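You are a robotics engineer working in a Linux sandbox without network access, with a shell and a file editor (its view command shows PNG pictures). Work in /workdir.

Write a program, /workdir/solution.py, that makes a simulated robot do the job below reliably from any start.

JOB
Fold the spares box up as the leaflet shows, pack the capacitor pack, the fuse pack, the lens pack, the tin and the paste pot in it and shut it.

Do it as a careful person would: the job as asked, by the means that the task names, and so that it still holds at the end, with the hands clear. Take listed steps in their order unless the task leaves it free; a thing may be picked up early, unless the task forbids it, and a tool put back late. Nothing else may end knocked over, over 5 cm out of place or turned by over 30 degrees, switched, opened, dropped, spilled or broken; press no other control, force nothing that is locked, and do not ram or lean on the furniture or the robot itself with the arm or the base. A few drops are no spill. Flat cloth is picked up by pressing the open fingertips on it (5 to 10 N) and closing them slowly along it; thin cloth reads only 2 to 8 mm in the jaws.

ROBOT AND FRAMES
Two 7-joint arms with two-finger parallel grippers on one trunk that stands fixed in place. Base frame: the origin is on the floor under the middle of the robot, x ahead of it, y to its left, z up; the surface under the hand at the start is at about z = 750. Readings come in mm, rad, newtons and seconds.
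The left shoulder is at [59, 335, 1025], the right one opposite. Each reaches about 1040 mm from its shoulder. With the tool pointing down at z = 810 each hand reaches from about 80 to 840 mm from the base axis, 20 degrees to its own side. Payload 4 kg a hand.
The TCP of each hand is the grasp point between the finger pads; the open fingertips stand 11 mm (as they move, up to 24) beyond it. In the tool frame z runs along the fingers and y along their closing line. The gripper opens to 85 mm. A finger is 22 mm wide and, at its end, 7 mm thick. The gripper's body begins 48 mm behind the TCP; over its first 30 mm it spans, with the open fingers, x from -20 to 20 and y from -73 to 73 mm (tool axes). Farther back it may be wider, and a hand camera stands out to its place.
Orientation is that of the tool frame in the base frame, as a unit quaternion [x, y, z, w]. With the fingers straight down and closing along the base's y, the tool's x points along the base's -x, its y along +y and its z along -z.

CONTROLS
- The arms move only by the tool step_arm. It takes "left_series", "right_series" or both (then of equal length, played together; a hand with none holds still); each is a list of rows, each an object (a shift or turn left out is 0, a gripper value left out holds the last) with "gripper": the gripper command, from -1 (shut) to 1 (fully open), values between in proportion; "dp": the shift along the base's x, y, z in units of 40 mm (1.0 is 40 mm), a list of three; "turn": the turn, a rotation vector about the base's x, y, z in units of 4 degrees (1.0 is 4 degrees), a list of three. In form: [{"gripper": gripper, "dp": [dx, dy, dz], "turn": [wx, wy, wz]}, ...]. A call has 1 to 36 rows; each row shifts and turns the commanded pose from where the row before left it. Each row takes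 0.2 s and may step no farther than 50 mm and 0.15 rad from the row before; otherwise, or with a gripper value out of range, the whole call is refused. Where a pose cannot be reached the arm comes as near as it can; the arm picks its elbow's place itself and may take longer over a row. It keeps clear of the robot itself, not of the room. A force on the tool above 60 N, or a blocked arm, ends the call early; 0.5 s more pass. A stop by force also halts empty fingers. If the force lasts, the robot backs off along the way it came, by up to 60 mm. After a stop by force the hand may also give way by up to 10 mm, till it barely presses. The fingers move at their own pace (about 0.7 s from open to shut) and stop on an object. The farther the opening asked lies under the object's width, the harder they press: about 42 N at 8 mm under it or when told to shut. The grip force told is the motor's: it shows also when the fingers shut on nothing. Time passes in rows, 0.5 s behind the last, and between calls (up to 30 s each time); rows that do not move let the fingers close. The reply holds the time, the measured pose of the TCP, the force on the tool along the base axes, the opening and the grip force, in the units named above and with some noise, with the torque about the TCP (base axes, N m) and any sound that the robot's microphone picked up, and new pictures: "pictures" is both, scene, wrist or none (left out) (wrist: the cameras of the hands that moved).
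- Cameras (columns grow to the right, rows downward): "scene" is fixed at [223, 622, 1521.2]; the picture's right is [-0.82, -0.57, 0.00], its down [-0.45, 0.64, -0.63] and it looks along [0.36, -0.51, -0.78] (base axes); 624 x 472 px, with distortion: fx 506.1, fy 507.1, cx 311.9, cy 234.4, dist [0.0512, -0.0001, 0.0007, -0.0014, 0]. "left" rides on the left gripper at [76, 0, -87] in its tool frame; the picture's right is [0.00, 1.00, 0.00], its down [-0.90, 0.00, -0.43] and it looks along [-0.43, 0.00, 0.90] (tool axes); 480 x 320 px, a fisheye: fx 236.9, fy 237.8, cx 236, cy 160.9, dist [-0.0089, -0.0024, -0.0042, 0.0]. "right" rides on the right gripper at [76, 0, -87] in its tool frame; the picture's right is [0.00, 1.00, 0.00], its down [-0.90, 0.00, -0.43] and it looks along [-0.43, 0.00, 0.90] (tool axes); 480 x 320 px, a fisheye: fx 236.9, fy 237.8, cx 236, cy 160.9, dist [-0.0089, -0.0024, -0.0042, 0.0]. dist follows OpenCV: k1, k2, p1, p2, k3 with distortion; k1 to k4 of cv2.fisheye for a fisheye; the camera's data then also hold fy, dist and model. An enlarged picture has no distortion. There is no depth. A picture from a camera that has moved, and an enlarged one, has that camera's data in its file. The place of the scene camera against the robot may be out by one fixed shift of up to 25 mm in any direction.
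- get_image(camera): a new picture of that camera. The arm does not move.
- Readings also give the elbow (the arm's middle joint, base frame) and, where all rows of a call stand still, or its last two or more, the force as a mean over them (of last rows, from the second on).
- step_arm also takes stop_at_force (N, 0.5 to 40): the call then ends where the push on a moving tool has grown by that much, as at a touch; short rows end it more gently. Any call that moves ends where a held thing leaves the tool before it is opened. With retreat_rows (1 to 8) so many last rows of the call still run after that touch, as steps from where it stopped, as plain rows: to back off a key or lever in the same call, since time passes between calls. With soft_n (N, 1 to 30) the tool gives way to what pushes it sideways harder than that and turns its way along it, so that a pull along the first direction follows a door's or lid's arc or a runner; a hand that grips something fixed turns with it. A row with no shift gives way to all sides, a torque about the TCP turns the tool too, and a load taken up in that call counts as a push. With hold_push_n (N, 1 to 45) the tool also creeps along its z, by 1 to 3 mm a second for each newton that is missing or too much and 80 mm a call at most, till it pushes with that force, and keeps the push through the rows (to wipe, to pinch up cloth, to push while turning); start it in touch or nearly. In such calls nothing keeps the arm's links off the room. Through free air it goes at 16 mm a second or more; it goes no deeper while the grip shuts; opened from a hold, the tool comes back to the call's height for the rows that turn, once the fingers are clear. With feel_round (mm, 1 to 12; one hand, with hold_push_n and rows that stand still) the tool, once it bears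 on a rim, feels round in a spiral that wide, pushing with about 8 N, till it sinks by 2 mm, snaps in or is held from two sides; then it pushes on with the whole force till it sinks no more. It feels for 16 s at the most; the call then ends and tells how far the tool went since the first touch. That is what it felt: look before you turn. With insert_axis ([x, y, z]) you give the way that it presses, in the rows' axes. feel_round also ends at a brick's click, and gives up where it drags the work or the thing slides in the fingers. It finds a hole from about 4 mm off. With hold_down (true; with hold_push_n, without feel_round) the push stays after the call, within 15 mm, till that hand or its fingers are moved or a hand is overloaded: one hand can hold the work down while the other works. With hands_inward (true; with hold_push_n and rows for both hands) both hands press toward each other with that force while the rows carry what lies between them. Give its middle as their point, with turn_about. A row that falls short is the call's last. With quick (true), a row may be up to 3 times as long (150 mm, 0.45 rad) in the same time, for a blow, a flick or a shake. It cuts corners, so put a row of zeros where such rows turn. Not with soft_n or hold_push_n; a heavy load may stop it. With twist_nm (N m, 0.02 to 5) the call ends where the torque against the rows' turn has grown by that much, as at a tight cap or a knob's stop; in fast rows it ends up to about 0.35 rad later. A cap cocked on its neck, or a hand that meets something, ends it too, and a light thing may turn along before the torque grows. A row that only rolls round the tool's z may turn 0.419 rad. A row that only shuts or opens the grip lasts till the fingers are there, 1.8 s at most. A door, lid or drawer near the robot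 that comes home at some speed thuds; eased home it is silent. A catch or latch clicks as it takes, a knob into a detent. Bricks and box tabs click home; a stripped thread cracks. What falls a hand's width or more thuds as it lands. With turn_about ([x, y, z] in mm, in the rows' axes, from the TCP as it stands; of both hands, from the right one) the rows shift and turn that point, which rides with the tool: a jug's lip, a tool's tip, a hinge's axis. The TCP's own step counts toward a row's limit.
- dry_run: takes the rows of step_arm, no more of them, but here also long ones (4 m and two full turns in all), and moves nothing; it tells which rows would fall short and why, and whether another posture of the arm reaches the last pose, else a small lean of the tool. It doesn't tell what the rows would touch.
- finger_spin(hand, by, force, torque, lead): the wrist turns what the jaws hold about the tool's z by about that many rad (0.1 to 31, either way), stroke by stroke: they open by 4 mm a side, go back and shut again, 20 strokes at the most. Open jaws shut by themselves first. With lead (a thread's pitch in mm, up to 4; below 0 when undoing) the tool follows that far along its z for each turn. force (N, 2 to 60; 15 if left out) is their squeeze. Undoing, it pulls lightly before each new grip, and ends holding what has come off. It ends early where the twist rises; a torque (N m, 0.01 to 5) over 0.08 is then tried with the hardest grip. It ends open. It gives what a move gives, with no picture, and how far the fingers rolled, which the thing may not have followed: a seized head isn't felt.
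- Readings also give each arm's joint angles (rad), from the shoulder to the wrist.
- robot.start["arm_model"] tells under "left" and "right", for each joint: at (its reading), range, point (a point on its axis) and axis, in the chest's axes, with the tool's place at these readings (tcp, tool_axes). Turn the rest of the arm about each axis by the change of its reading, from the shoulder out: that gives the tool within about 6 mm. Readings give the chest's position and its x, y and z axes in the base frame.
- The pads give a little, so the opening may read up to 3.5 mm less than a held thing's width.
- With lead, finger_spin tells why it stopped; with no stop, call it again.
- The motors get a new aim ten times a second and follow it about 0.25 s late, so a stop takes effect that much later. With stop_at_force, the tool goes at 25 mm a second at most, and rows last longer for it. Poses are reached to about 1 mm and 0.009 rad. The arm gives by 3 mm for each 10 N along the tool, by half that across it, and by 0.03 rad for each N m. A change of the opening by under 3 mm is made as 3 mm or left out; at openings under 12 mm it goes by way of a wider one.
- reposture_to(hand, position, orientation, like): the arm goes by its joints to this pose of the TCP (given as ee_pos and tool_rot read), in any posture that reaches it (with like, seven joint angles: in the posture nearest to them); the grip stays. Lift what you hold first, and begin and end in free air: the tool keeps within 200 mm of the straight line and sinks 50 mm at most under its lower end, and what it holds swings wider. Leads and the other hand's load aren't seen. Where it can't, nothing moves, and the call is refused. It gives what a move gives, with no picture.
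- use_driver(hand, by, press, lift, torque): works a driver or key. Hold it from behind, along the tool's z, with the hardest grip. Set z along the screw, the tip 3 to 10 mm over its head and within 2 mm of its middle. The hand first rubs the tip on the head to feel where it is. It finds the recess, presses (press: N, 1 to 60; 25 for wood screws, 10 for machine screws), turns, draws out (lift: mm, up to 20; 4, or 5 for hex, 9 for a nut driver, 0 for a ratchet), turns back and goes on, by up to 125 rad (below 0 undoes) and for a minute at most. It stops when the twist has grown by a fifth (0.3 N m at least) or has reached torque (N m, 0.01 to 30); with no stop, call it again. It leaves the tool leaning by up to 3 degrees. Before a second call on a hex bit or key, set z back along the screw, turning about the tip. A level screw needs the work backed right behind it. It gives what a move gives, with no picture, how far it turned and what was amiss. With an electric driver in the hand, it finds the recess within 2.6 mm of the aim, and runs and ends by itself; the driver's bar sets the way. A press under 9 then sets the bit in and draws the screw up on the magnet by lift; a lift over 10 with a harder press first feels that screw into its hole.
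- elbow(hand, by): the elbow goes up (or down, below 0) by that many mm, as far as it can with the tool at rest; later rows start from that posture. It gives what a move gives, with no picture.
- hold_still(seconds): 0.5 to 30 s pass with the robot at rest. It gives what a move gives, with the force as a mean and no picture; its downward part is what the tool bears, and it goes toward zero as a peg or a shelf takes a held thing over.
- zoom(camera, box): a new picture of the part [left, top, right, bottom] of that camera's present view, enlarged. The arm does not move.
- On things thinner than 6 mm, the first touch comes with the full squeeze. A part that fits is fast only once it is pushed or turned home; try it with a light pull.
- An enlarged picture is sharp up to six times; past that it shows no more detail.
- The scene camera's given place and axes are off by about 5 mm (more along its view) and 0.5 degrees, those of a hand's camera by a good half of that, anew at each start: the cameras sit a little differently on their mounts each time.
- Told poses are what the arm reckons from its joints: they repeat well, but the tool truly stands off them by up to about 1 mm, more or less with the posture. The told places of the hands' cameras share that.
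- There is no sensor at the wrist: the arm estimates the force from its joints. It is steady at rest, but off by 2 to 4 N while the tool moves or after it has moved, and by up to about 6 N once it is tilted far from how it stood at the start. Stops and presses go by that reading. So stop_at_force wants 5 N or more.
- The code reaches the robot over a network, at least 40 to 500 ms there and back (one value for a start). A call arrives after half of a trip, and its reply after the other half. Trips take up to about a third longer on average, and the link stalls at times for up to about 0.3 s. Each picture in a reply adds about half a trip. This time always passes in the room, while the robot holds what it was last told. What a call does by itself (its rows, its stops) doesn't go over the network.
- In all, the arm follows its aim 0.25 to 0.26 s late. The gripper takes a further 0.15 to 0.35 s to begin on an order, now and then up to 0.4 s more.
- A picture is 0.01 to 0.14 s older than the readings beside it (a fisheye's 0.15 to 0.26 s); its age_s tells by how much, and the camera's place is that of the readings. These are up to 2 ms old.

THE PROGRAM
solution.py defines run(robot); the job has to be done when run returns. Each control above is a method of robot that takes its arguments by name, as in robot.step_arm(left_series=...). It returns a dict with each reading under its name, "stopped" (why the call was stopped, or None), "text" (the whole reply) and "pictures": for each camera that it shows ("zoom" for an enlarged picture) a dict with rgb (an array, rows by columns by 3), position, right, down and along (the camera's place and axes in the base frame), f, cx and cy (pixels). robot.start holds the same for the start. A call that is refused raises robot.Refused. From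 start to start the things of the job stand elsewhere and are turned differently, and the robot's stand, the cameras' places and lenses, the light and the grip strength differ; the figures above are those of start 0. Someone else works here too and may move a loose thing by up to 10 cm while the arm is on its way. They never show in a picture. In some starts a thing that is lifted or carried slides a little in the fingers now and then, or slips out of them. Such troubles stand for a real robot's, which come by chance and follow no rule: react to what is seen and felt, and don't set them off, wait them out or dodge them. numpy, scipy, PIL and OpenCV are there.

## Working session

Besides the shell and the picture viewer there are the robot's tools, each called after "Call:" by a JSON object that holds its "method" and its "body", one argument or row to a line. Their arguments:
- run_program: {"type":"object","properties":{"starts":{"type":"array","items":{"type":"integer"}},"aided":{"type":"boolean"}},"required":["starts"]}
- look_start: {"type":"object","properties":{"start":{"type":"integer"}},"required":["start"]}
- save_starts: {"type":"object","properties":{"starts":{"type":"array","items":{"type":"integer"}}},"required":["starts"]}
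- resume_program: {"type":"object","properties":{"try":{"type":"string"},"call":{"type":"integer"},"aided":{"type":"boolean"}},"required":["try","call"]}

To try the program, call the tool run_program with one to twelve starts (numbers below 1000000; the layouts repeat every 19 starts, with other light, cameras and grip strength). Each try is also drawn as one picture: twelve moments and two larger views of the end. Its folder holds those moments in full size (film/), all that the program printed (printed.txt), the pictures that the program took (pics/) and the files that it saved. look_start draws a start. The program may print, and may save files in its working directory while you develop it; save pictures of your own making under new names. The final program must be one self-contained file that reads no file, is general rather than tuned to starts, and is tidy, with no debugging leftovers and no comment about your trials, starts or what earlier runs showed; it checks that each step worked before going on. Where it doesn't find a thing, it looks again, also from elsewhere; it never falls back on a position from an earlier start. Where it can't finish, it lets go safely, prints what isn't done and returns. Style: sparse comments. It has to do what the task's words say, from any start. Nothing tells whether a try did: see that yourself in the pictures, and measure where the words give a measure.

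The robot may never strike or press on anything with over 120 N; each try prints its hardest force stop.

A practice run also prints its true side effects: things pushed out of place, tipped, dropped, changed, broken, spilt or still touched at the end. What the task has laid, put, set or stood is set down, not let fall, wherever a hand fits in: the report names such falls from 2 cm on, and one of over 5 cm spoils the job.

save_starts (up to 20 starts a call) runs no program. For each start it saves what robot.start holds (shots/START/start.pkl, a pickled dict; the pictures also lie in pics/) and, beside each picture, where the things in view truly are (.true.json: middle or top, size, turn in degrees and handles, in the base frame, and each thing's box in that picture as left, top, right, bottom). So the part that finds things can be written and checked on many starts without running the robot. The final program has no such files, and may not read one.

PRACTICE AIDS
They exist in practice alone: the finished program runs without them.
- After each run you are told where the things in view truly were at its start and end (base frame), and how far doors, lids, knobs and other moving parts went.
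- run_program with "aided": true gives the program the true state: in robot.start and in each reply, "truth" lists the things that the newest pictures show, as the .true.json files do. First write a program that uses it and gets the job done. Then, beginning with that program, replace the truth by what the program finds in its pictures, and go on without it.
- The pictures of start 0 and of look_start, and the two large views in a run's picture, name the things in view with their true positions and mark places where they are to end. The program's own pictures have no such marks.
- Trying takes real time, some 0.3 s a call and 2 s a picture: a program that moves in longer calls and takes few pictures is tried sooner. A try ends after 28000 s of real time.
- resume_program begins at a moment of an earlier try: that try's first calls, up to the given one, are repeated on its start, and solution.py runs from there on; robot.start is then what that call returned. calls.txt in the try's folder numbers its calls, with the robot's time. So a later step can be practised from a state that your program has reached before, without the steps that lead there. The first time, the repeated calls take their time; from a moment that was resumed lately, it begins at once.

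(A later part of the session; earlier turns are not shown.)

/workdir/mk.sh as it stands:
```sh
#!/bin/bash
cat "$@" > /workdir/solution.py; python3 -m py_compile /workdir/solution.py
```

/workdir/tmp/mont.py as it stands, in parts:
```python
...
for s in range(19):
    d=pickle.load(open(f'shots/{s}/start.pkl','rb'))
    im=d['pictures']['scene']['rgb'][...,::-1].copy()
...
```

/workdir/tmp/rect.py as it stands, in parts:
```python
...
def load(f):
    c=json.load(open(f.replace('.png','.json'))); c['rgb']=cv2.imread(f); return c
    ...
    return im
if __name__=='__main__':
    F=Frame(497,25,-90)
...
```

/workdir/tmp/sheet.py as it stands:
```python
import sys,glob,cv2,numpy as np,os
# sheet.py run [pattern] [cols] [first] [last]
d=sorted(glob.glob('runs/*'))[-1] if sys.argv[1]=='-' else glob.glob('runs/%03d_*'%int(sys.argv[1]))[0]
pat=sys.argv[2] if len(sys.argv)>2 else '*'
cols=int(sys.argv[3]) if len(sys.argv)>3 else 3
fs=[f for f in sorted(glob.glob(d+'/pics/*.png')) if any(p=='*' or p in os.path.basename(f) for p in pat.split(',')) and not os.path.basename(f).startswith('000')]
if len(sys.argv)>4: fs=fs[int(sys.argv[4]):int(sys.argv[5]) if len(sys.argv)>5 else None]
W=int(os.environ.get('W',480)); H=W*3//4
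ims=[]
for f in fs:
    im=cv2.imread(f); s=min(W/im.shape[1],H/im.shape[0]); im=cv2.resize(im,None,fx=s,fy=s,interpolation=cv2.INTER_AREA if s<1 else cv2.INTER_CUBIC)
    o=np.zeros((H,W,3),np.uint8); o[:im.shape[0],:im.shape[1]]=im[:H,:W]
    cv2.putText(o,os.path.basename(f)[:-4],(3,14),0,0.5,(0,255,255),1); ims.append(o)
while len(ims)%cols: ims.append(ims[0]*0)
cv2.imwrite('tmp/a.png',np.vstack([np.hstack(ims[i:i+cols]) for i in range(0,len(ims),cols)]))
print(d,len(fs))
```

Call:
{"method": "resume_program", "body": {
  "try": "009_start16",
  "call": 28,
  "aided": true
}}

```text
start 16: the program ran to its end; ended at 280 s after 31 calls; force stops 0; side effects: spares is still touched; picture: runs/011_start16/film.png
truly, at the start (base frame, mm): spares box middle [497.0, 25.0, 752.0], turned -90.0 degrees; capacitor pack middle [548.0, -224.0, 767.0], turned 77.0 degrees; spares box inside top [499.0, 25.0, 753.0], turned -90.0 degrees; fuse pack middle [711.0, -282.0, 764.0], turned 84.0 degrees; lens pack middle [637.0, -207.0, 765.0], turned 75.0 degrees; tin middle [626.0, -273.0, 764.0], turned 86.0 degrees; paste pot middle [722.0, -214.0, 766.0], turned 86.0 degrees; black parts tray middle [632.0, -238.0, 755.0], turned 80.0 degrees; spares box front wall middle [403.0, 25.0, 752.0], turned to -0.0 degrees (shut 90.0, open 0.0); spares box wall top middle [377.0, 25.0, 752.0], turned to -0.0 degrees (shut 90.0, open 0.0); spares box left side middle [497.0, 149.0, 752.0], turned to 0.0 degrees (shut 90.0, open 0.0); spares box left front ear middle [401.0, 149.0, 752.0], turned to -0.0 degrees (shut 90.0, open 0.0); spares box right side middle [497.0, -99.0, 752.0], turned to 0.0 degrees (shut 90.0, open 0.0); spares box inner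 wall middle [352.0, 25.0, 752.0], turned to -0.0 degrees (shut 90.0, open 0.0); spares box right back ear middle [590.0, -99.0, 752.0], turned to 0.0 degrees (shut 90.0, open 0.0); spares box back wall middle [591.0, 25.0, 752.0], turned to -0.0 degrees (shut 90.0, open 0.0)
truly, at the end (base frame, mm): spares box middle [499.0, 25.0, 752.0], turned -90.0 degrees; spares box inside top [500.0, 25.0, 753.0], turned -90.0 degrees; fuse pack middle [711.0, -282.0, 764.0], turned 84.0 degrees; lens pack middle [637.0, -207.0, 765.0], turned 75.0 degrees; tin middle [626.0, -273.0, 764.0], turned 86.0 degrees; spares box left side middle [499.0, 135.0, 773.0], turned to 70.1 degrees (shut 90.0, open 0.0); spares box right side middle [498.0, -99.0, 752.0], turned to 0.6 degrees (shut 90.0, open 0.0); spares box left back ear middle [593.0, 134.0, 773.0], turned to 0.0 degrees (shut 90.0, open 0.0); spares box left front ear middle [402.0, 135.0, 773.0], turned to 0.0 degrees (shut 90.0, open 0.0); spares box back wall middle [593.0, 25.0, 752.0], turned to 0.0 degrees (shut 90.0, open 0.0); spares box front wall middle [404.0, 26.0, 752.0], turned to 0.0 degrees (shut 90.0, open 0.0); spares box right back ear middle [591.0, -99.0, 752.0], turned to 0.1 degrees (shut 90.0, open 0.0); spares box right front ear middle [401.0, -98.0, 752.0], turned to -0.0 degrees (shut 90.0, open 0.0); spares box wall top middle [378.0, 26.0, 752.0], turned to -0.0 degrees (shut 90.0, open 0.0); spares box inner wall middle [353.0, 26.0, 752.0], turned to -0.0 degrees (shut 90.0, open 0.0); spares box lid middle [682.0, 24.0, 752.0], turned to -0.0 degrees (shut 90.0, open 0.0)
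truly, parts that move: spares box front wall turns from 90 (shut) to 0 (open) degrees: -0 at the start, -0 to -0 on the way, 0 at the end; spares box wall top turns from 90 (shut) to 0 (open) degrees: -0 at the start, -0 to -0 on the way, -0 at the end; spares box left side turns from 90 (shut) to 0 (open) degrees: 0 at the start, 0 to 118.9 on the way, 70.1 at the end; spares box left front ear turns from 90 (shut) to 0 (open) degrees: -0 at the start, -0 to -0 on the way, 0 at the end; spares box right side turns from 90 (shut) to 0 (open) degrees: 0 at the start, 0 to 0.7 on the way, 0.6 at the end; spares box inner wall turns from 90 (shut) to 0 (open) degrees: -0 at the start, -0 to -0 on the way, -0 at the end; spares box right back ear turns from 90 (shut) to 0 (open) degrees: 0 at the start, 0 to 0.1 on the way, 0.1 at the end; spares box back wall turns from 90 (shut) to 0 (open) degrees: -0 at the start, -0 to 0.1 on the way, 0 at the end
2 -0.8] box [498.0, 25.0, 752.0] -90 tilt 0 left side 115.7, right side 0.7
  back t=55 at[-142.2   -0.3   19.8] F[ 2.4  0.6 -1.3] box [498.0, 25.0, 752.0] -90 tilt 0 left side 59.1, right side 0.7
push120 t=57 at[-85.8  -0.2  35.2] F[-2.8 -1.3 -0.5] box [498.0, 25.0, 752.0] -90 tilt 0 left side 116.8, right side 0.7
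  wait t=57 at[-85.8  -0.2  35.2] F[-2.8 -1.3 -0.5] box [498.0, 25.0, 752.0] -90 tilt 0 left side 117.0, right side 0.7
  back t=61 at[-142.6    0.8   20.1] F[ 0.8 -0.9 -0.3] box [498.0, 25.0, 752.0] -90 tilt 0 left side 62.6, right side 0.7
push120 t=63 at[-84.9  -0.   35.1] F[-1.3 -2.2 -0.2] box [498.0, 25.0, 752.0] -90 tilt 0 left side 118.1, right side 0.7
  wait t=63 at[-84.9  -0.   35.1] F[-1.3 -2.2 -0.2] box [498.0, 25.0, 752.0] -90 tilt 0 left side 118.1, right side 0.7
  back t=66 at[-143.2    0.3   20.4] F[ 3.8 -1.  -0.5] box [498.0, 25.0, 752.0] -90 tilt 0 left side 65.1, right side 0.7
push120 t=69 at[-85.2   0.5  35.5] F[ 0.   0.1 -1.2] box [498.0, 25.0, 752.0] -90 tilt 0 left side 117.3, right side 0.7
  wait t=69 at[-85.2   0.5  35.5] F[ 0.   0.1 -1.2] box [498.0, 25.0, 752.0] -90 tilt 0 left side 117.5, right side 0.7
  back t=78 at[-142.4   -0.3   20. ] F[ 2.4 -0.2  0.2] box [498.0, 25.0, 752.0] -90 tilt 0 left side 68.7, right side 0.7
push120 t=81 at[-84.3   0.5  34.9] F[0.3 0.2 1.5] box [498.0, 25.0, 752.0] -90 tilt 0 left side 118.6, right side 0.7
  wait t=81 at[-84.3   0.5  34.9] F[0.3 0.2 1.5] box [498.0, 25.0, 752.0] -90 tilt 0 left side 118.6, right side 0.7
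  back t=115 at[-142.7    0.3   20.1] F[ 2.4 -0.3 -0.8] box [498.0, 25.0, 752.0] -90 tilt 0 left side 70.0, right side 0.7
push120 t=117 at[-84.6   0.3  35. ] F[-1.2 -1.3  0.4] box [498.0, 25.0, 752.0] -90 tilt 0 left side 118.7, right side 0.7
  wait t=117 at[-84.6   0.3  35. ] F[-1.2 -1.3  0.4] box [498.0, 25.0, 752.0] -90 tilt 0 left side 118.5, right side 0.7
  back t=151 at[-142.3   -0.1   20.1] F[ 2.6  1.  -1.4] box [498.0, 25.0, 752.0] -90 tilt 0 left side 70.1, right side 0.7
push120 t=154 at[-84.6   0.2  35.1] F[-0.8 -1.8  1.1] box [498.0, 25.0, 752.0] -90 tilt 0 left side 118.9, right side 0.7
  wait t=154 at[-84.6   0.2  35.1] F[-0.8 -1.8  1.1] box [499.0, 25.0, 752.0] -90 tilt 0 left side 118.7, right side 0.6
  back t=249 at[-142.3    0.4   19.8] F[ 1.3 -1.4 -0.3] box [499.0, 25.0, 752.0] -90 tilt 0 left side 70.2, right side 0.6
  wait t=249 at[-142.3    0.4   19.8] F[ 1.3 -1.4 -0.3] box [499.0, 25.0, 752.0] -90 tilt 0 left side 70.1, right side 0.6
```

```bash
cd /workdir
cat > src/lib1.py <<'E'
import numpy as np, cv2, re
from scipy.spatial.transform import Rotation as R
np.set_printoptions(precision=1,suppress=True,linewidth=200)
def rx(a): return R.from_euler('x',a,degrees=True)
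def ry(a): return R.from_euler('y',a,degrees=True)
def rz(a): return R.from_euler('z',a,degrees=True)
def ext(w): return np.sqrt(57.5**2-(w/2-5.5)**2)-33
DOWN=R.from_quat([1,0,0,0])
AZ_MID={'left':330.,'right':30.}
class Frame:
    def __init__(s,x,y,yaw,z=750.):
        s.o=np.array([x,y,z],float); s.yaw=yaw; s.R=rz(yaw)
    def p(s,q): return s.o+s.R.apply(np.array(q,float))
    def inv(s,p): return s.R.inv().apply(np.array(p,float)-s.o)
WORLD=Frame(0,0,0,750)
def rot_of(s): return R.from_rotvec(np.radians([-s[5],s[4],0]))*rz(s[3])*DOWN
def tcp_of(s): return s[:3]-rot_of(s).apply([0,0,ext(s[6])])
def pose(F,h,q,az,lean=(0,0),w=0,off=(0,0)):
    """state: tip xyz, camera azimuth, lean xy (top of the hand leans that way), opening"""
    a=(az+F.yaw-AZ_MID[h]+180)%360-180+AZ_MID[h]
    s=np.array([*F.p(q),a,*F.R.apply([*lean,0])[:2],w],float)
    s[:3]-=rot_of(s).apply([off[0],off[1],0])
    return s
class Bot:
    def __init__(s,robot):
        s.r=robot; s.st=robot.start; s.T={}; s.new=[]; s.note(s.st)
        s.cmd={h:s.meas(h) for h in ('left','right')}
        s.gw={h:s.cmd[h][6] for h in s.cmd}
    def meas(s,h):
        r=R.from_quat(s.st[h+'_tool_rot']); w=float(np.clip(s.st[h+'_grip_width'],0,85))
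        up=-r.apply([0,0,1]); n=np.hypot(up[0],up[1]); lean=up[:2]/max(n,1e-9)*np.degrees(np.arctan2(n,up[2]))
        x=(R.from_rotvec(np.radians([-lean[1],lean[0],0])).inv()*r).apply([1,0,0])
        mid=s.cmd[h][3] if hasattr(s,'cmd') else AZ_MID[h]+(-60 if h=='left' else 60)*(s.st[h+'_joint angles'][6]/2)
        a=(np.degrees(np.arctan2(x[1],x[0]))-mid+180)%360-180+mid
        return np.array([*(np.array(s.st[h+'_ee_pos'])+r.apply([0,0,ext(w)])),a,*lean,w])
    def sync(s,h):
        m=s.meas(h); p=tcp_of(m); m[6]=s.cmd[h][6]; m[:3]+=p-tcp_of(m); s.cmd[h]=m
    def note(s,r):
        if 'left_ee_pos' in r: s.st=r
        for t in r.get('truth') or []:
            n=t['name'].replace('spares box ',''); s.T[n]=t
            if r.get('pictures') and n not in s.new: s.new.append(n)
        return r
    def steps(s,a,b,v,w):
        return int(max(np.ceil(np.linalg.norm(tcp_of(b)-tcp_of(a))/v),np.ceil((abs(b[3]-a[3])+np.linalg.norm(b[4:6]-a[4:6]))/w),1))
    def go(s,left=None,right=None,v=40,w=7.5,pictures=None,**kw):
        W={h:[s.cmd[h]]+list(x) for h,x in (('left',left),('right',right)) if x is not None}
        m=max(len(x) for x in W.values())
        P={h:[] for h in W}
        for h in W: W[h]+=[W[h][-1]]*(m-len(W[h]))
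        for i in range(m-1):
            n=max(s.steps(W[h][i],W[h][i+1],v,w) for h in W)
            for h in W: P[h]+=[W[h][i]+(W[h][i+1]-W[h][i])*k/n for k in range(1,n+1)]
        n=len(next(iter(P.values())))
        for k in range(0,n,36):
            a={}
            for h in P:
                rows=[]; c=s.cmd[h]
                for x in P[h][k:k+36]:
                    rows.append({'dp':list((tcp_of(x)-tcp_of(c))/40),'turn':list(np.degrees((rot_of(x)*rot_of(c).inv()).as_rotvec())/4),'gripper':float(np.clip(x[6]/42.5-1,-1,1))}); c=x
                a[h+'_series']=rows
            if pictures and k+36>=n: a['pictures']=pictures
            r=s.note(s.r.step_arm(**a,**kw))
            for h in P: s.cmd[h]=P[h][k:k+36][-1].copy()
            extra=[l for l in r['text'].split('\n') if not re.match(r'(time|left_|right_|chest|stops so|(left|right) joints allow)',l) and 'changed by as much' not in l]
            if extra: print('  note:',extra)
            for h in P:
                if r['stopped'] or 'hold_push_n' in kw or any('short' in l and h in l for l in extra): s.sync(h)
            if r['stopped']: break
        return r
    def one(s,h,way,**kw): return s.go(**{h:way},**kw)
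    def shifted(s,h,d):
        x=s.cmd[h].copy(); x[:3]+=d; return x
    def pic(s,cam='scene'): return s.note(s.r.get_image(camera=cam))
    def wait(s,t): return s.note(s.r.hold_still(seconds=t))
    def zoom(s,cam,box): return s.note(s.r.zoom(camera=cam,box=[int(b) for b in box]))
def where(b,F,h,off=(0,0)):
    m=b.meas(h); return F.inv(m[:3]+rot_of(m).apply([off[0],off[1],0]))
def short(n): return ''.join(x[0] for x in n.split()[:-1]).upper()+n.split()[-1]
def rep(b,F,tag,h='left',off=(0,0)):
    a=''
    if b.new:
        t=b.T['spares box']
        a='box %g %g %g/%g/%g '%(*t['centre'],t['yaw'],t['tilt'])+' '.join('%s=%.0f'%(short(n),b.T[n]['now']) for n in sorted(b.new) if 'now' in b.T[n] and abs(b.T[n]['now'])>1)
    print('%s t%.0f %s%s F%s %s'%(tag,b.st['time'],h[0],where(b,F,h,off),F.R.inv().apply(b.st[h+'_contact_force']),a)); b.new=[]
def true_frame(b):
    t=b.T['spares box']; c=np.array(t['centre'][:2]); yaw=t['yaw']
    return Frame(c[0],c[1],yaw)
def project(cam,P):
    d=np.asarray(P,float)-np.array(cam['position'])
    x,y,z=d@np.array(cam['right']),d@np.array(cam['down']),d@np.array(cam['along'])
    k=cam.get('dist'); m=cam.get('model')
    if m=='fisheye':
        r=np.hypot(x,y)+1e-9; t=np.arctan2(r,z); t2=t*t
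        td=t*(1+t2*(k[0]+t2*(k[1]+t2*(k[2]+t2*k[3])))); a,b=td*x/r,td*y/r
    else:
        z=np.maximum(z,1e-3); a,b=x/z,y/z
        if k is not None:
            r2=a*a+b*b; g=1+r2*(k[0]+r2*(k[1]+r2*k[4]))
            a,b=a*g+2*k[2]*a*b+k[3]*(r2+2*a*a),b*g+k[2]*(r2+2*b*b)+2*k[3]*a*b
    return np.stack([cam['cx']+cam['f']*a,cam['cy']+cam.get('fy',cam['f'])*b],-1)
L,Rr='left','right'
E
cat > exp/e5.py <<'E'
def run(robot):
    b=Bot(robot); F=true_frame(b); print(b.cmd)
    b.go(left=[pose(F,L,(0,150,200),90)],right=[pose(F,Rr,(0,-120,200),-90)])
    for lean in (0,15,30):
        b.go(left=[pose(F,L,(0,150,100),90,(0,lean))],right=[pose(F,Rr,(0,-50,100),-90)])
        r=robot.dry_run(left_series=[{'dp':list(F.R.apply([0,-10,0])/40)}]*20); print(lean,[l for l in r['text'].split('\n') if not re.match('left_|right_|chest|time',l)])
    b.go(left=[pose(F,L,(0,200,100),90)],right=[pose(F,Rr,(0,-10,15),-90,w=85)])
    b.go(right=[pose(F,Rr,(0,-10,0.5),-90,w=85)],v=3,pictures='wrist'); rep(b,F,'press',Rr)
    b.go(right=[pose(F,Rr,(0,20,0.5),-90,w=85)],v=5,pictures='wrist'); rep(b,F,'drag',Rr)
    b.go(right=[pose(F,Rr,(0,20,0.5),-110,w=85)],v=5,w=3,pictures='wrist'); rep(b,F,'turn',Rr)
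    b.go(right=[pose(F,Rr,(0,20,-3),-110,w=85)],v=5,w=3,pictures='wrist'); rep(b,F,'press',Rr)
    b.go(right=[pose(F,Rr,(0,20,-3),-90,w=85)],v=5,w=3,pictures='wrist'); rep(b,F,'turn',Rr)
    b.go(right=[pose(F,Rr,(0,0,-3),-90,w=85)],v=5,w=3,pictures='wrist'); rep(b,F,'drag',Rr)
E
./mk.sh src/lib1.py exp/e5.py
```

```text
(no output)
```

Call:
{"method": "run_program", "body": {
  "starts": [1],
  "aided": true
}}

```text
start 1: the program ran to its end; ended at 28 s after 15 calls; force stops 0; side effects: spares is still touched; picture: runs/012_start1/film.png
truly, at the start (base frame, mm): spares box middle [515.0, 3.0, 752.0], turned 12.0 degrees; capacitor pack middle [471.0, -404.0, 767.0], turned 168.0 degrees; spares box inside top [515.0, 5.0, 753.0], turned 12.0 degrees; fuse pack middle [528.0, -241.0, 764.0], turned 175.0 degrees; lens pack middle [454.0, -315.0, 765.0], turned 166.0 degrees; tin middle [520.0, -326.0, 764.0], turned 177.0 degrees; paste pot middle [460.0, -230.0, 766.0], turned 177.0 degrees; spares box left side middle [394.0, -23.0, 752.0], turned to 0.0 degrees (shut 90.0, open 0.0); spares box left back ear middle [374.0, 68.0, 752.0], turned to 0.0 degrees (shut 90.0, open 0.0); spares box left front ear middle [415.0, -118.0, 752.0], turned to -0.0 degrees (shut 90.0, open 0.0); spares box back wall middle [495.0, 95.0, 752.0], turned to -0.0 degrees (shut 90.0, open 0.0); spares box left lid wing middle [365.0, 161.0, 752.0], turned to 0.0 degrees (shut 90.0, open 0.0); spares box front wall middle [535.0, -89.0, 752.0], turned to -0.0 degrees (shut 90.0, open 0.0); spares box wall top middle [541.0, -114.0, 752.0], turned to -0.0 degrees (shut 90.0, open 0.0); spares box lid middle [477.0, 182.0, 752.0], turned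 to -0.0 degrees (shut 90.0, open 0.0); spares box inner wall middle [546.0, -139.0, 752.0], turned to 0.0 degrees (shut 90.0, open 0.0)
truly, at the end (base frame, mm): spares box middle [515.0, 3.0, 752.0], turned 12.0 degrees; capacitor pack middle [471.0, -404.0, 767.0], turned 168.0 degrees; spares box inside top [515.0, 5.0, 753.0], turned 12.0 degrees; fuse pack middle [528.0, -241.0, 764.0], turned 175.0 degrees; lens pack middle [454.0, -315.0, 765.0], turned 166.0 degrees; tin middle [520.0, -326.0, 764.0], turned 177.0 degrees; paste pot middle [460.0, -230.0, 766.0], turned 177.0 degrees; spares box back wall middle [495.0, 95.0, 752.0], turned to 0.0 degrees (shut 90.0, open 0.0); spares box front wall middle [535.0, -89.0, 752.0], turned to 0.0 degrees (shut 90.0, open 0.0); spares box right side middle [637.0, 29.0, 752.0], turned to 0.0 degrees (shut 90.0, open 0.0); spares box lid middle [477.0, 182.0, 752.0], turned to -0.0 degrees (shut 90.0, open 0.0); spares box left side middle [394.0, -23.0, 752.0], turned to 0.0 degrees (shut 90.0, open 0.0); spares box wall top middle [541.0, -114.0, 752.0], turned to -0.0 degrees (shut 90.0, open 0.0); spares box lid flap middle [459.0, 265.0, 752.0], turned to -0.0 degrees (shut 90.0, open 0.0); spares box inner wall middle [546.0, -139.0, 752.0], turned to -0.0 degrees (shut 90.0, open 0.0); spares box right back ear middle [617.0, 121.0, 752.0], turned to 0.0 degrees (shut 90.0, open 0.0)
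truly, parts that move: spares box left side turns from 90 (shut) to 0 (open) degrees: 0 at the start, 0 to 0 on the way, 0 at the end; spares box left back ear turns from 90 (shut) to 0 (open) degrees: 0 at the start, 0 to 0 on the way, 0 at the end; spares box left front ear turns from 90 (shut) to 0 (open) degrees: -0 at the start, -0 to -0 on the way, 0 at the end; spares box back wall turns from 90 (shut) to 0 (open) degrees: -0 at the start, -0 to -0 on the way, 0 at the end; spares box left lid wing turns from 90 (shut) to 0 (open) degrees: 0 at the start, 0 to 0 on the way, 0 at the end; spares box front wall turns from 90 (shut) to 0 (open) degrees: -0 at the start, -0 to -0 on the way, 0 at the end; spares box wall top turns from 90 (shut) to 0 (open) degrees: -0 at the start, -0 to -0 on the way, -0 at the end; spares box lid turns from 90 (shut) to 0 (open) degrees: -0 at the start, -0 to -0 on the way, -0 at the end
{'left': array([ 376.1,   -4.7, 1000.8,  180. ,   -0. ,   -0. ,   85. ]), 'right': array([ 459.6, -426.4, 1070.1, -179.9,   -0.1,   -0. ,   85. ])}
0 ['left hand would fall short: row 10, 11, 12, 13, 14, 15, 16, 17, 18, 19, 20 (row 10: the arm would meet the other arm; short by 6.0 mm and 0.0 rad; no clear posture reaches the last pose from here; it does with the tool turned by [0.436, -0.279, 0.0] rad about the base axes)']
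15 ['left hand would fall short: row 19, 20 (row 19: the arm would meet the other arm; short by 9.0 mm and 0.0 rad; no clear posture reaches the last pose from here; it does with the tool turned by [-0.052, 0.244, -0.07] rad about the base axes)']
30 ['every row is in reach']
press t19 r[ -0.8 -10.4   3. ] F[-3.2 -0.2  3.6] box 515 3 752/12/0 
drag t21 r[-0.1 18.7  2.9] F[-0.5 -2.7  2.5] box 515 3 752/12/0 
turn t23 r[ 0.7 20.   2.9] F[-0.  -2.1  2.3] box 515 3 752/12/0 
press t24 r[ 0.7 20.   2.8] F[-2.1 -2.2  9. ] box 515 3 752/12/0 
turn t26 r[ 0.4 21.2  2.2] F[-0.8  0.4  6.7] box 515 3 752/12/0 
drag t28 r[0.9 5.2 2.3] F[-1.5  4.1  6.3] box 515 3 752/12/0
```

```bash
cd /workdir
cat > tmp/top.py <<'E'
import sys,json,pickle; sys.path.insert(0,'src')
from lib1 import *
def rectw(c,x0,x1,y0,y1,s,z=750):
    xs=np.arange(x1,x0,-s); ys=np.arange(y1,y0,-s)
    Y,X=np.meshgrid(ys,xs); P=np.stack([X,Y,0*X+z],-1)
    uv=project(c,P).astype(np.float32)
    return cv2.remap(np.ascontiguousarray(c['rgb'][...,::-1]),uv[...,0],uv[...,1],cv2.INTER_LINEAR)
if __name__=='__main__':
  ims=[]
  for s in range(19):
    d=pickle.load(open(f'shots/{s}/start.pkl','rb'))
    im=rectw(d['pictures']['scene'],100,1000,-500,750,3.2)
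    for x in range(200,1000,200):
        for y in range(-400,750,200): cv2.circle(im,(int((750-y)/3.2),int((1000-x)/3.2)),2,(255,0,0) if y else (0,0,255),-1)
    cv2.putText(im,str(s),(5,25),0,0.9,(0,0,255),2); ims.append(im)
  ims.append(ims[0]*0)
  cv2.imwrite('tmp/a.png',np.vstack([np.hstack(ims[i:i+5]) for i in range(0,20,5)]))
E
python3 tmp/top.py
```

```text
(no output)
```

View /workdir/tmp/a.png

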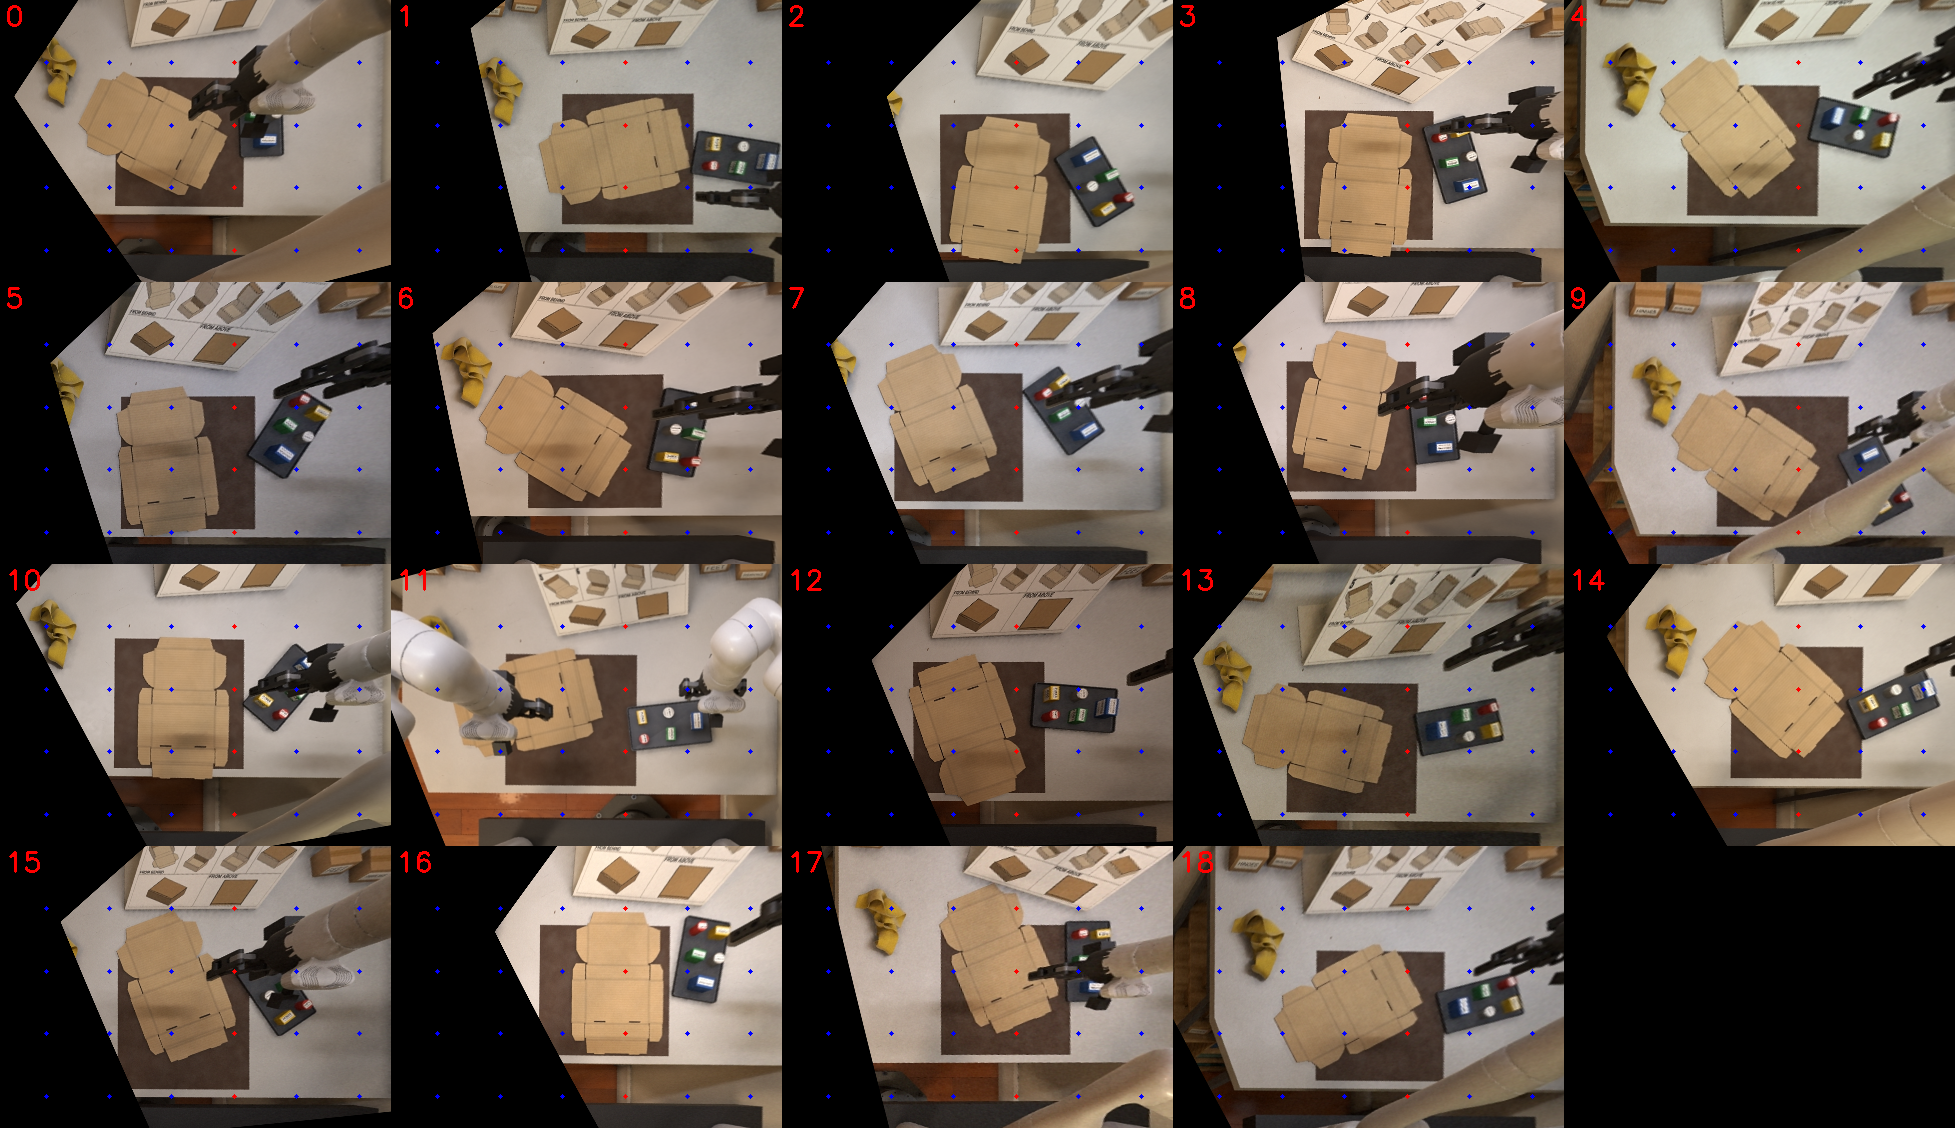

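```bash
cd /workdir
cat > src/ops.py <<'E'
def dirv(a): return np.array([np.cos(np.radians(a)),np.sin(np.radians(a)),0.])
UP=np.array([0,0,1.])
OWN={'left':90,'right':-90}
def force(b,h): return np.array(b.st[h+'_contact_force'],float)
def travel(b,left=None,right=None,z=830):
    way={}
    for h,g in ((L,left),(Rr,right)):
        if g is None: continue
        a=b.cmd[h].copy(); c=g.copy(); a[2]=max(a[2],z); c[2]=max(c[2],z); way[h]=[a,c,g]
    return b.go(**way)
def hold_pose(F,h,q,az=None,lean=25):
    az=OWN[h] if az is None else az
    return pose(F,h,q,az,lean*dirv(az)[:2],off=(11,0))
def press(b,h,N):
    for k in range(3):
        d=force(b,h)-b.bias[h]-N*UP
        if np.abs(d).max()<3: break
        b.one(h,[b.shifted(h,d*np.array([0.45,0.45,0.33]))]*2,v=4)
def land(b,h,p,N):
    b.bias=getattr(b,'bias',{}); b.bias[h]=force(b,h)
    q=p.copy(); q[2]-=2
    b.one(h,[q],v=5); press(b,h,N)
class Flap:
    def __init__(s,F,h,hinge,out,length,az,lean=(0,0)):
        s.F,s.h,s.c,s.u,s.len,s.az,s.lean=F,h,np.array([*hinge,1.5]),dirv(out),length,az,lean
        s.t=11 if abs(np.cos(np.radians(az-out)))>0.7 else 7
    def at(s,u,z):
        return pose(s.F,s.h,s.c*[1,1,0]+s.u*(u+s.t)+z*UP,s.az,s.lean)
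    def read(s,b):
        q=where(b,s.F,s.h)-s.c*[1,1,0]; return q@s.u-s.t,q[2]
    def face(s,a,r):
        t=np.radians(a); return r*np.cos(t)+1.5*np.sin(t),1.5+r*np.sin(t)-1.5*np.cos(t)
def pry(b,f,N,top=50,tag=''):
    h=f.h
    b.one(h,[f.at(f.len+6,3)],v=8); f0=force(b,h)
    b.one(h,[f.at(f.len+6,-1.5)]*2,v=3); z0=f.read(b)[1]
    d=N*0.5
    b.one(h,[f.at(f.len+4,z0+0.3),f.at(f.len-d,z0+0.3),f.at(f.len-d,z0+0.3)],v=3)
    u=f.F.R.apply(f.u); n=(force(b,h)-f0)@u; r=f.read(b)[0]
    c=(r-f.len+d)/max(n,1)
    print(tag,'z0 %.1f edge %.1f n %.1f c %.2f'%(z0,r-f.len,n,c))
    c=np.clip(c,0.3,1.0); f.c=f.c+f.u*(r-f.len)
    way=[]
    for a in np.arange(0,top+1,2.5):
        t=np.radians(a); ft=min(a/12,1)*N*0.3
        way.append(f.at(f.len*np.cos(t)-c*(N*np.cos(t)+ft*np.sin(t)),z0+0.3+f.len*np.sin(t)+0.3*(ft*np.cos(t)-N*np.sin(t))))
    b.one(h,[way[0]]+way,v=4,pictures='wrist' if DBG else None); rep(b,f.F,tag+' top',h)
    t=np.radians(top)
    b.one(h,[f.at(f.len*np.cos(t)+6,f.len*np.sin(t)+4),f.at(f.len+6,f.len*np.sin(t)+4),f.at(f.len+6,4)],v=8,pictures='wrist' if DBG else None); rep(b,f.F,tag+' rest',h)
def sweep(f,a0,a1):
    way=[]
    for a in np.linspace(a0,a1,int((a1-a0)/6)+2):
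        if a<=90:
            u,z=f.face(a,f.len); way.append(f.at(u,max(z-12+4*a/90,3)))
        else: way.append(f.at(*f.face(a,f.len-8)))
    return way
def overfold(b,f,a0,a1,wait=8,tag=''):
    way=sweep(f,a0,a1)
    b.one(f.h,way,v=6,pictures='wrist' if DBG else None); rep(b,f.F,tag+' over',f.h)
    b.wait(wait)
    b.one(f.h,sweep(f,min(a1*0.55,90),a1)[::-2]+[f.at(f.len*0.6+6,f.len+15)],v=12,pictures='wrist' if DBG else None); rep(b,f.F,tag+' left',f.h)
DBG=True
E
cat > exp/e6.py <<'E'
def run(robot):
    b=Bot(robot); F=true_frame(b)
    hp=hold_pose(F,Rr,(10,-20,3))
    f=Flap(F,L,(-101.5,0),180,45,90)
    travel(b,left=f.at(51,20),right=hold_pose(F,Rr,(10,-20,15)))
    land(b,Rr,hp,30); rep(b,F,'hold',Rr)
    pry(b,f,17,tag='Lside')
    press(b,Rr,12)
    overfold(b,f,20,132,tag='Lside')
    g=Flap(F,L,(101.5,0),0,45,90)
    travel(b,left=g.at(51,20))
    press(b,Rr,30)
    pry(b,g,17,tag='Rside')
    press(b,Rr,12)
    overfold(b,g,20,132,tag='Rside')
    b.pic('scene'); b.pic('right'); rep(b,F,'end')
E
./mk.sh src/lib1.py src/ops.py exp/e6.py
```

```text
(no output)
```

Call:
{"method": "run_program", "body": {
  "starts": [13],
  "aided": true
}}

```text
start 13: the program ran to its end; ended at 94 s after 34 calls; force stops 0; side effects: spares is still touched; picture: runs/013_start13/film.png
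truly, at the start (base frame, mm): spares box middle [453.0, 224.0, 752.0], turned -14.0 degrees; capacitor pack middle [484.0, -84.0, 767.0], turned 8.0 degrees; spares box inside top [453.0, 226.0, 753.0], turned -14.0 degrees; fuse pack middle [487.0, -257.0, 764.0], turned 15.0 degrees; lens pack middle [531.0, -162.0, 765.0], turned 6.0 degrees; tin middle [465.0, -175.0, 764.0], turned 17.0 degrees; paste pot middle [555.0, -244.0, 766.0], turned 17.0 degrees; spares box right side middle [573.0, 193.0, 752.0], turned to -0.0 degrees (shut 90.0, open 0.0); spares box back wall middle [476.0, 315.0, 752.0], turned to 0.0 degrees (shut 90.0, open 0.0); spares box front wall middle [429.0, 133.0, 752.0], turned to 0.0 degrees (shut 90.0, open 0.0); spares box right back ear middle [596.0, 284.0, 752.0], turned to 0.0 degrees (shut 90.0, open 0.0); spares box right front ear middle [549.0, 100.0, 752.0], turned to -0.0 degrees (shut 90.0, open 0.0); spares box wall top middle [423.0, 108.0, 752.0], turned to 0.0 degrees (shut 90.0, open 0.0); spares box inner wall middle [417.0, 83.0, 752.0], turned to 0.0 degrees (shut 90.0, open 0.0); spares box left side middle [332.0, 255.0, 752.0], turned to 0.0 degrees (shut 90.0, open 0.0); spares box lid middle [498.0, 402.0, 752.0], turned to -0.0 degrees (shut 90.0, open 0.0)
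truly, at the end (base frame, mm): spares box middle [453.0, 224.0, 752.0], turned -14.0 degrees; spares box inside top [453.0, 226.0, 753.0], turned -14.0 degrees; fuse pack middle [487.0, -257.0, 764.0], turned 15.0 degrees; tin middle [465.0, -175.0, 764.0], turned 17.0 degrees; spares box front wall middle [429.0, 133.0, 752.0], turned to 0.0 degrees (shut 90.0, open 0.0); spares box right side middle [573.0, 193.0, 752.0], turned to 0.0 degrees (shut 90.0, open 0.0); spares box wall top middle [423.0, 108.0, 752.0], turned to -0.0 degrees (shut 90.0, open 0.0); spares box back wall middle [476.0, 315.0, 752.0], turned to 0.0 degrees (shut 90.0, open 0.0); spares box right back ear middle [596.0, 284.0, 752.0], turned to 0.0 degrees (shut 90.0, open 0.0); spares box inner wall middle [417.0, 83.0, 752.0], turned to -0.0 degrees (shut 90.0, open 0.0); spares box right front ear middle [549.0, 100.0, 752.0], turned to 0.0 degrees (shut 90.0, open 0.0); spares box left side middle [332.0, 255.0, 752.0], turned to 0.0 degrees (shut 90.0, open 0.0); spares box left front ear middle [309.0, 161.0, 752.0], turned to 0.2 degrees (shut 90.0, open 0.0); spares box left back ear middle [355.0, 345.0, 752.0], turned to 0.3 degrees (shut 90.0, open 0.0); spares box right lid wing middle [609.0, 376.0, 752.0], turned to 0.0 degrees (shut 90.0, open 0.0); spares box lid middle [498.0, 402.0, 752.0], turned to -0.0 degrees (shut 90.0, open 0.0)
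truly, parts that move: spares box right side turns from 90 (shut) to 0 (open) degrees: -0 at the start, -0 to -0 on the way, 0 at the end; spares box back wall turns from 90 (shut) to 0 (open) degrees: 0 at the start, 0 to 0 on the way, 0 at the end; spares box front wall turns from 90 (shut) to 0 (open) degrees: 0 at the start, 0 to 0 on the way, 0 at the end; spares box right back ear turns from 90 (shut) to 0 (open) degrees: 0 at the start, 0 to 0 on the way, 0 at the end; spares box right front ear turns from 90 (shut) to 0 (open) degrees: -0 at the start, -0 to -0 on the way, 0 at the end; spares box wall top turns from 90 (shut) to 0 (open) degrees: 0 at the start, 0 to 0 on the way, -0 at the end; spares box inner wall turns from 90 (shut) to 0 (open) degrees: 0 at the start, 0 to 0 on the way, -0 at the end; spares box left side turns from 90 (shut) to 0 (open) degrees: 0 at the start, 0 to 0 on the way, 0 at the end
hold t17 r[ 9.7 -8.8  7.3] F[-2.1 -4.8 23.7] box 453 224 752/-14/0 
Lside z0 -0.4 edge -1.6 n 8.4 c 0.82
Lside top t27 l[-123.9    0.    31.9] F[-1.   0.2 -1.2] box 453 224 752/-14/0 
Lside rest t30 l[-158.6   -0.1    4.4] F[-1.   0.4  1. ] box 453 224 752/-14/0 
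Lside over t40 l[-83.3   0.2  30.5] F[-1.8  0.4  0.5] box 453 224 752/-14/0 
Lside left t51 l[-140.6    0.5   60.8] F[-0.3  0.1 -0.7] box 453 224 752/-14/0 
Rside z0 -0.5 edge -7.9 n 2.9 c 0.19
Rside top t69 l[124.5  -1.   32.8] F[ 0.5  2.1 -0.4] box 453 224 752/-14/0 
Rside rest t72 l[150.7  -0.6   5.1] F[0.7 0.4 1.6] box 453 224 752/-14/0 
Rside over t81 l[76.5 -1.1 31.2] F[ 0.5  0.8 -1.1] box 453 224 752/-14/0 
Rside left t92 l[133.   -0.5  61.8] F[-0.9  0.1 -0.6] box 453 224 752/-14/0 
end t92 l[133.   -0.5  61.8] F[-0.9  0.1 -0.6] box 453 224 752/-14/0
```

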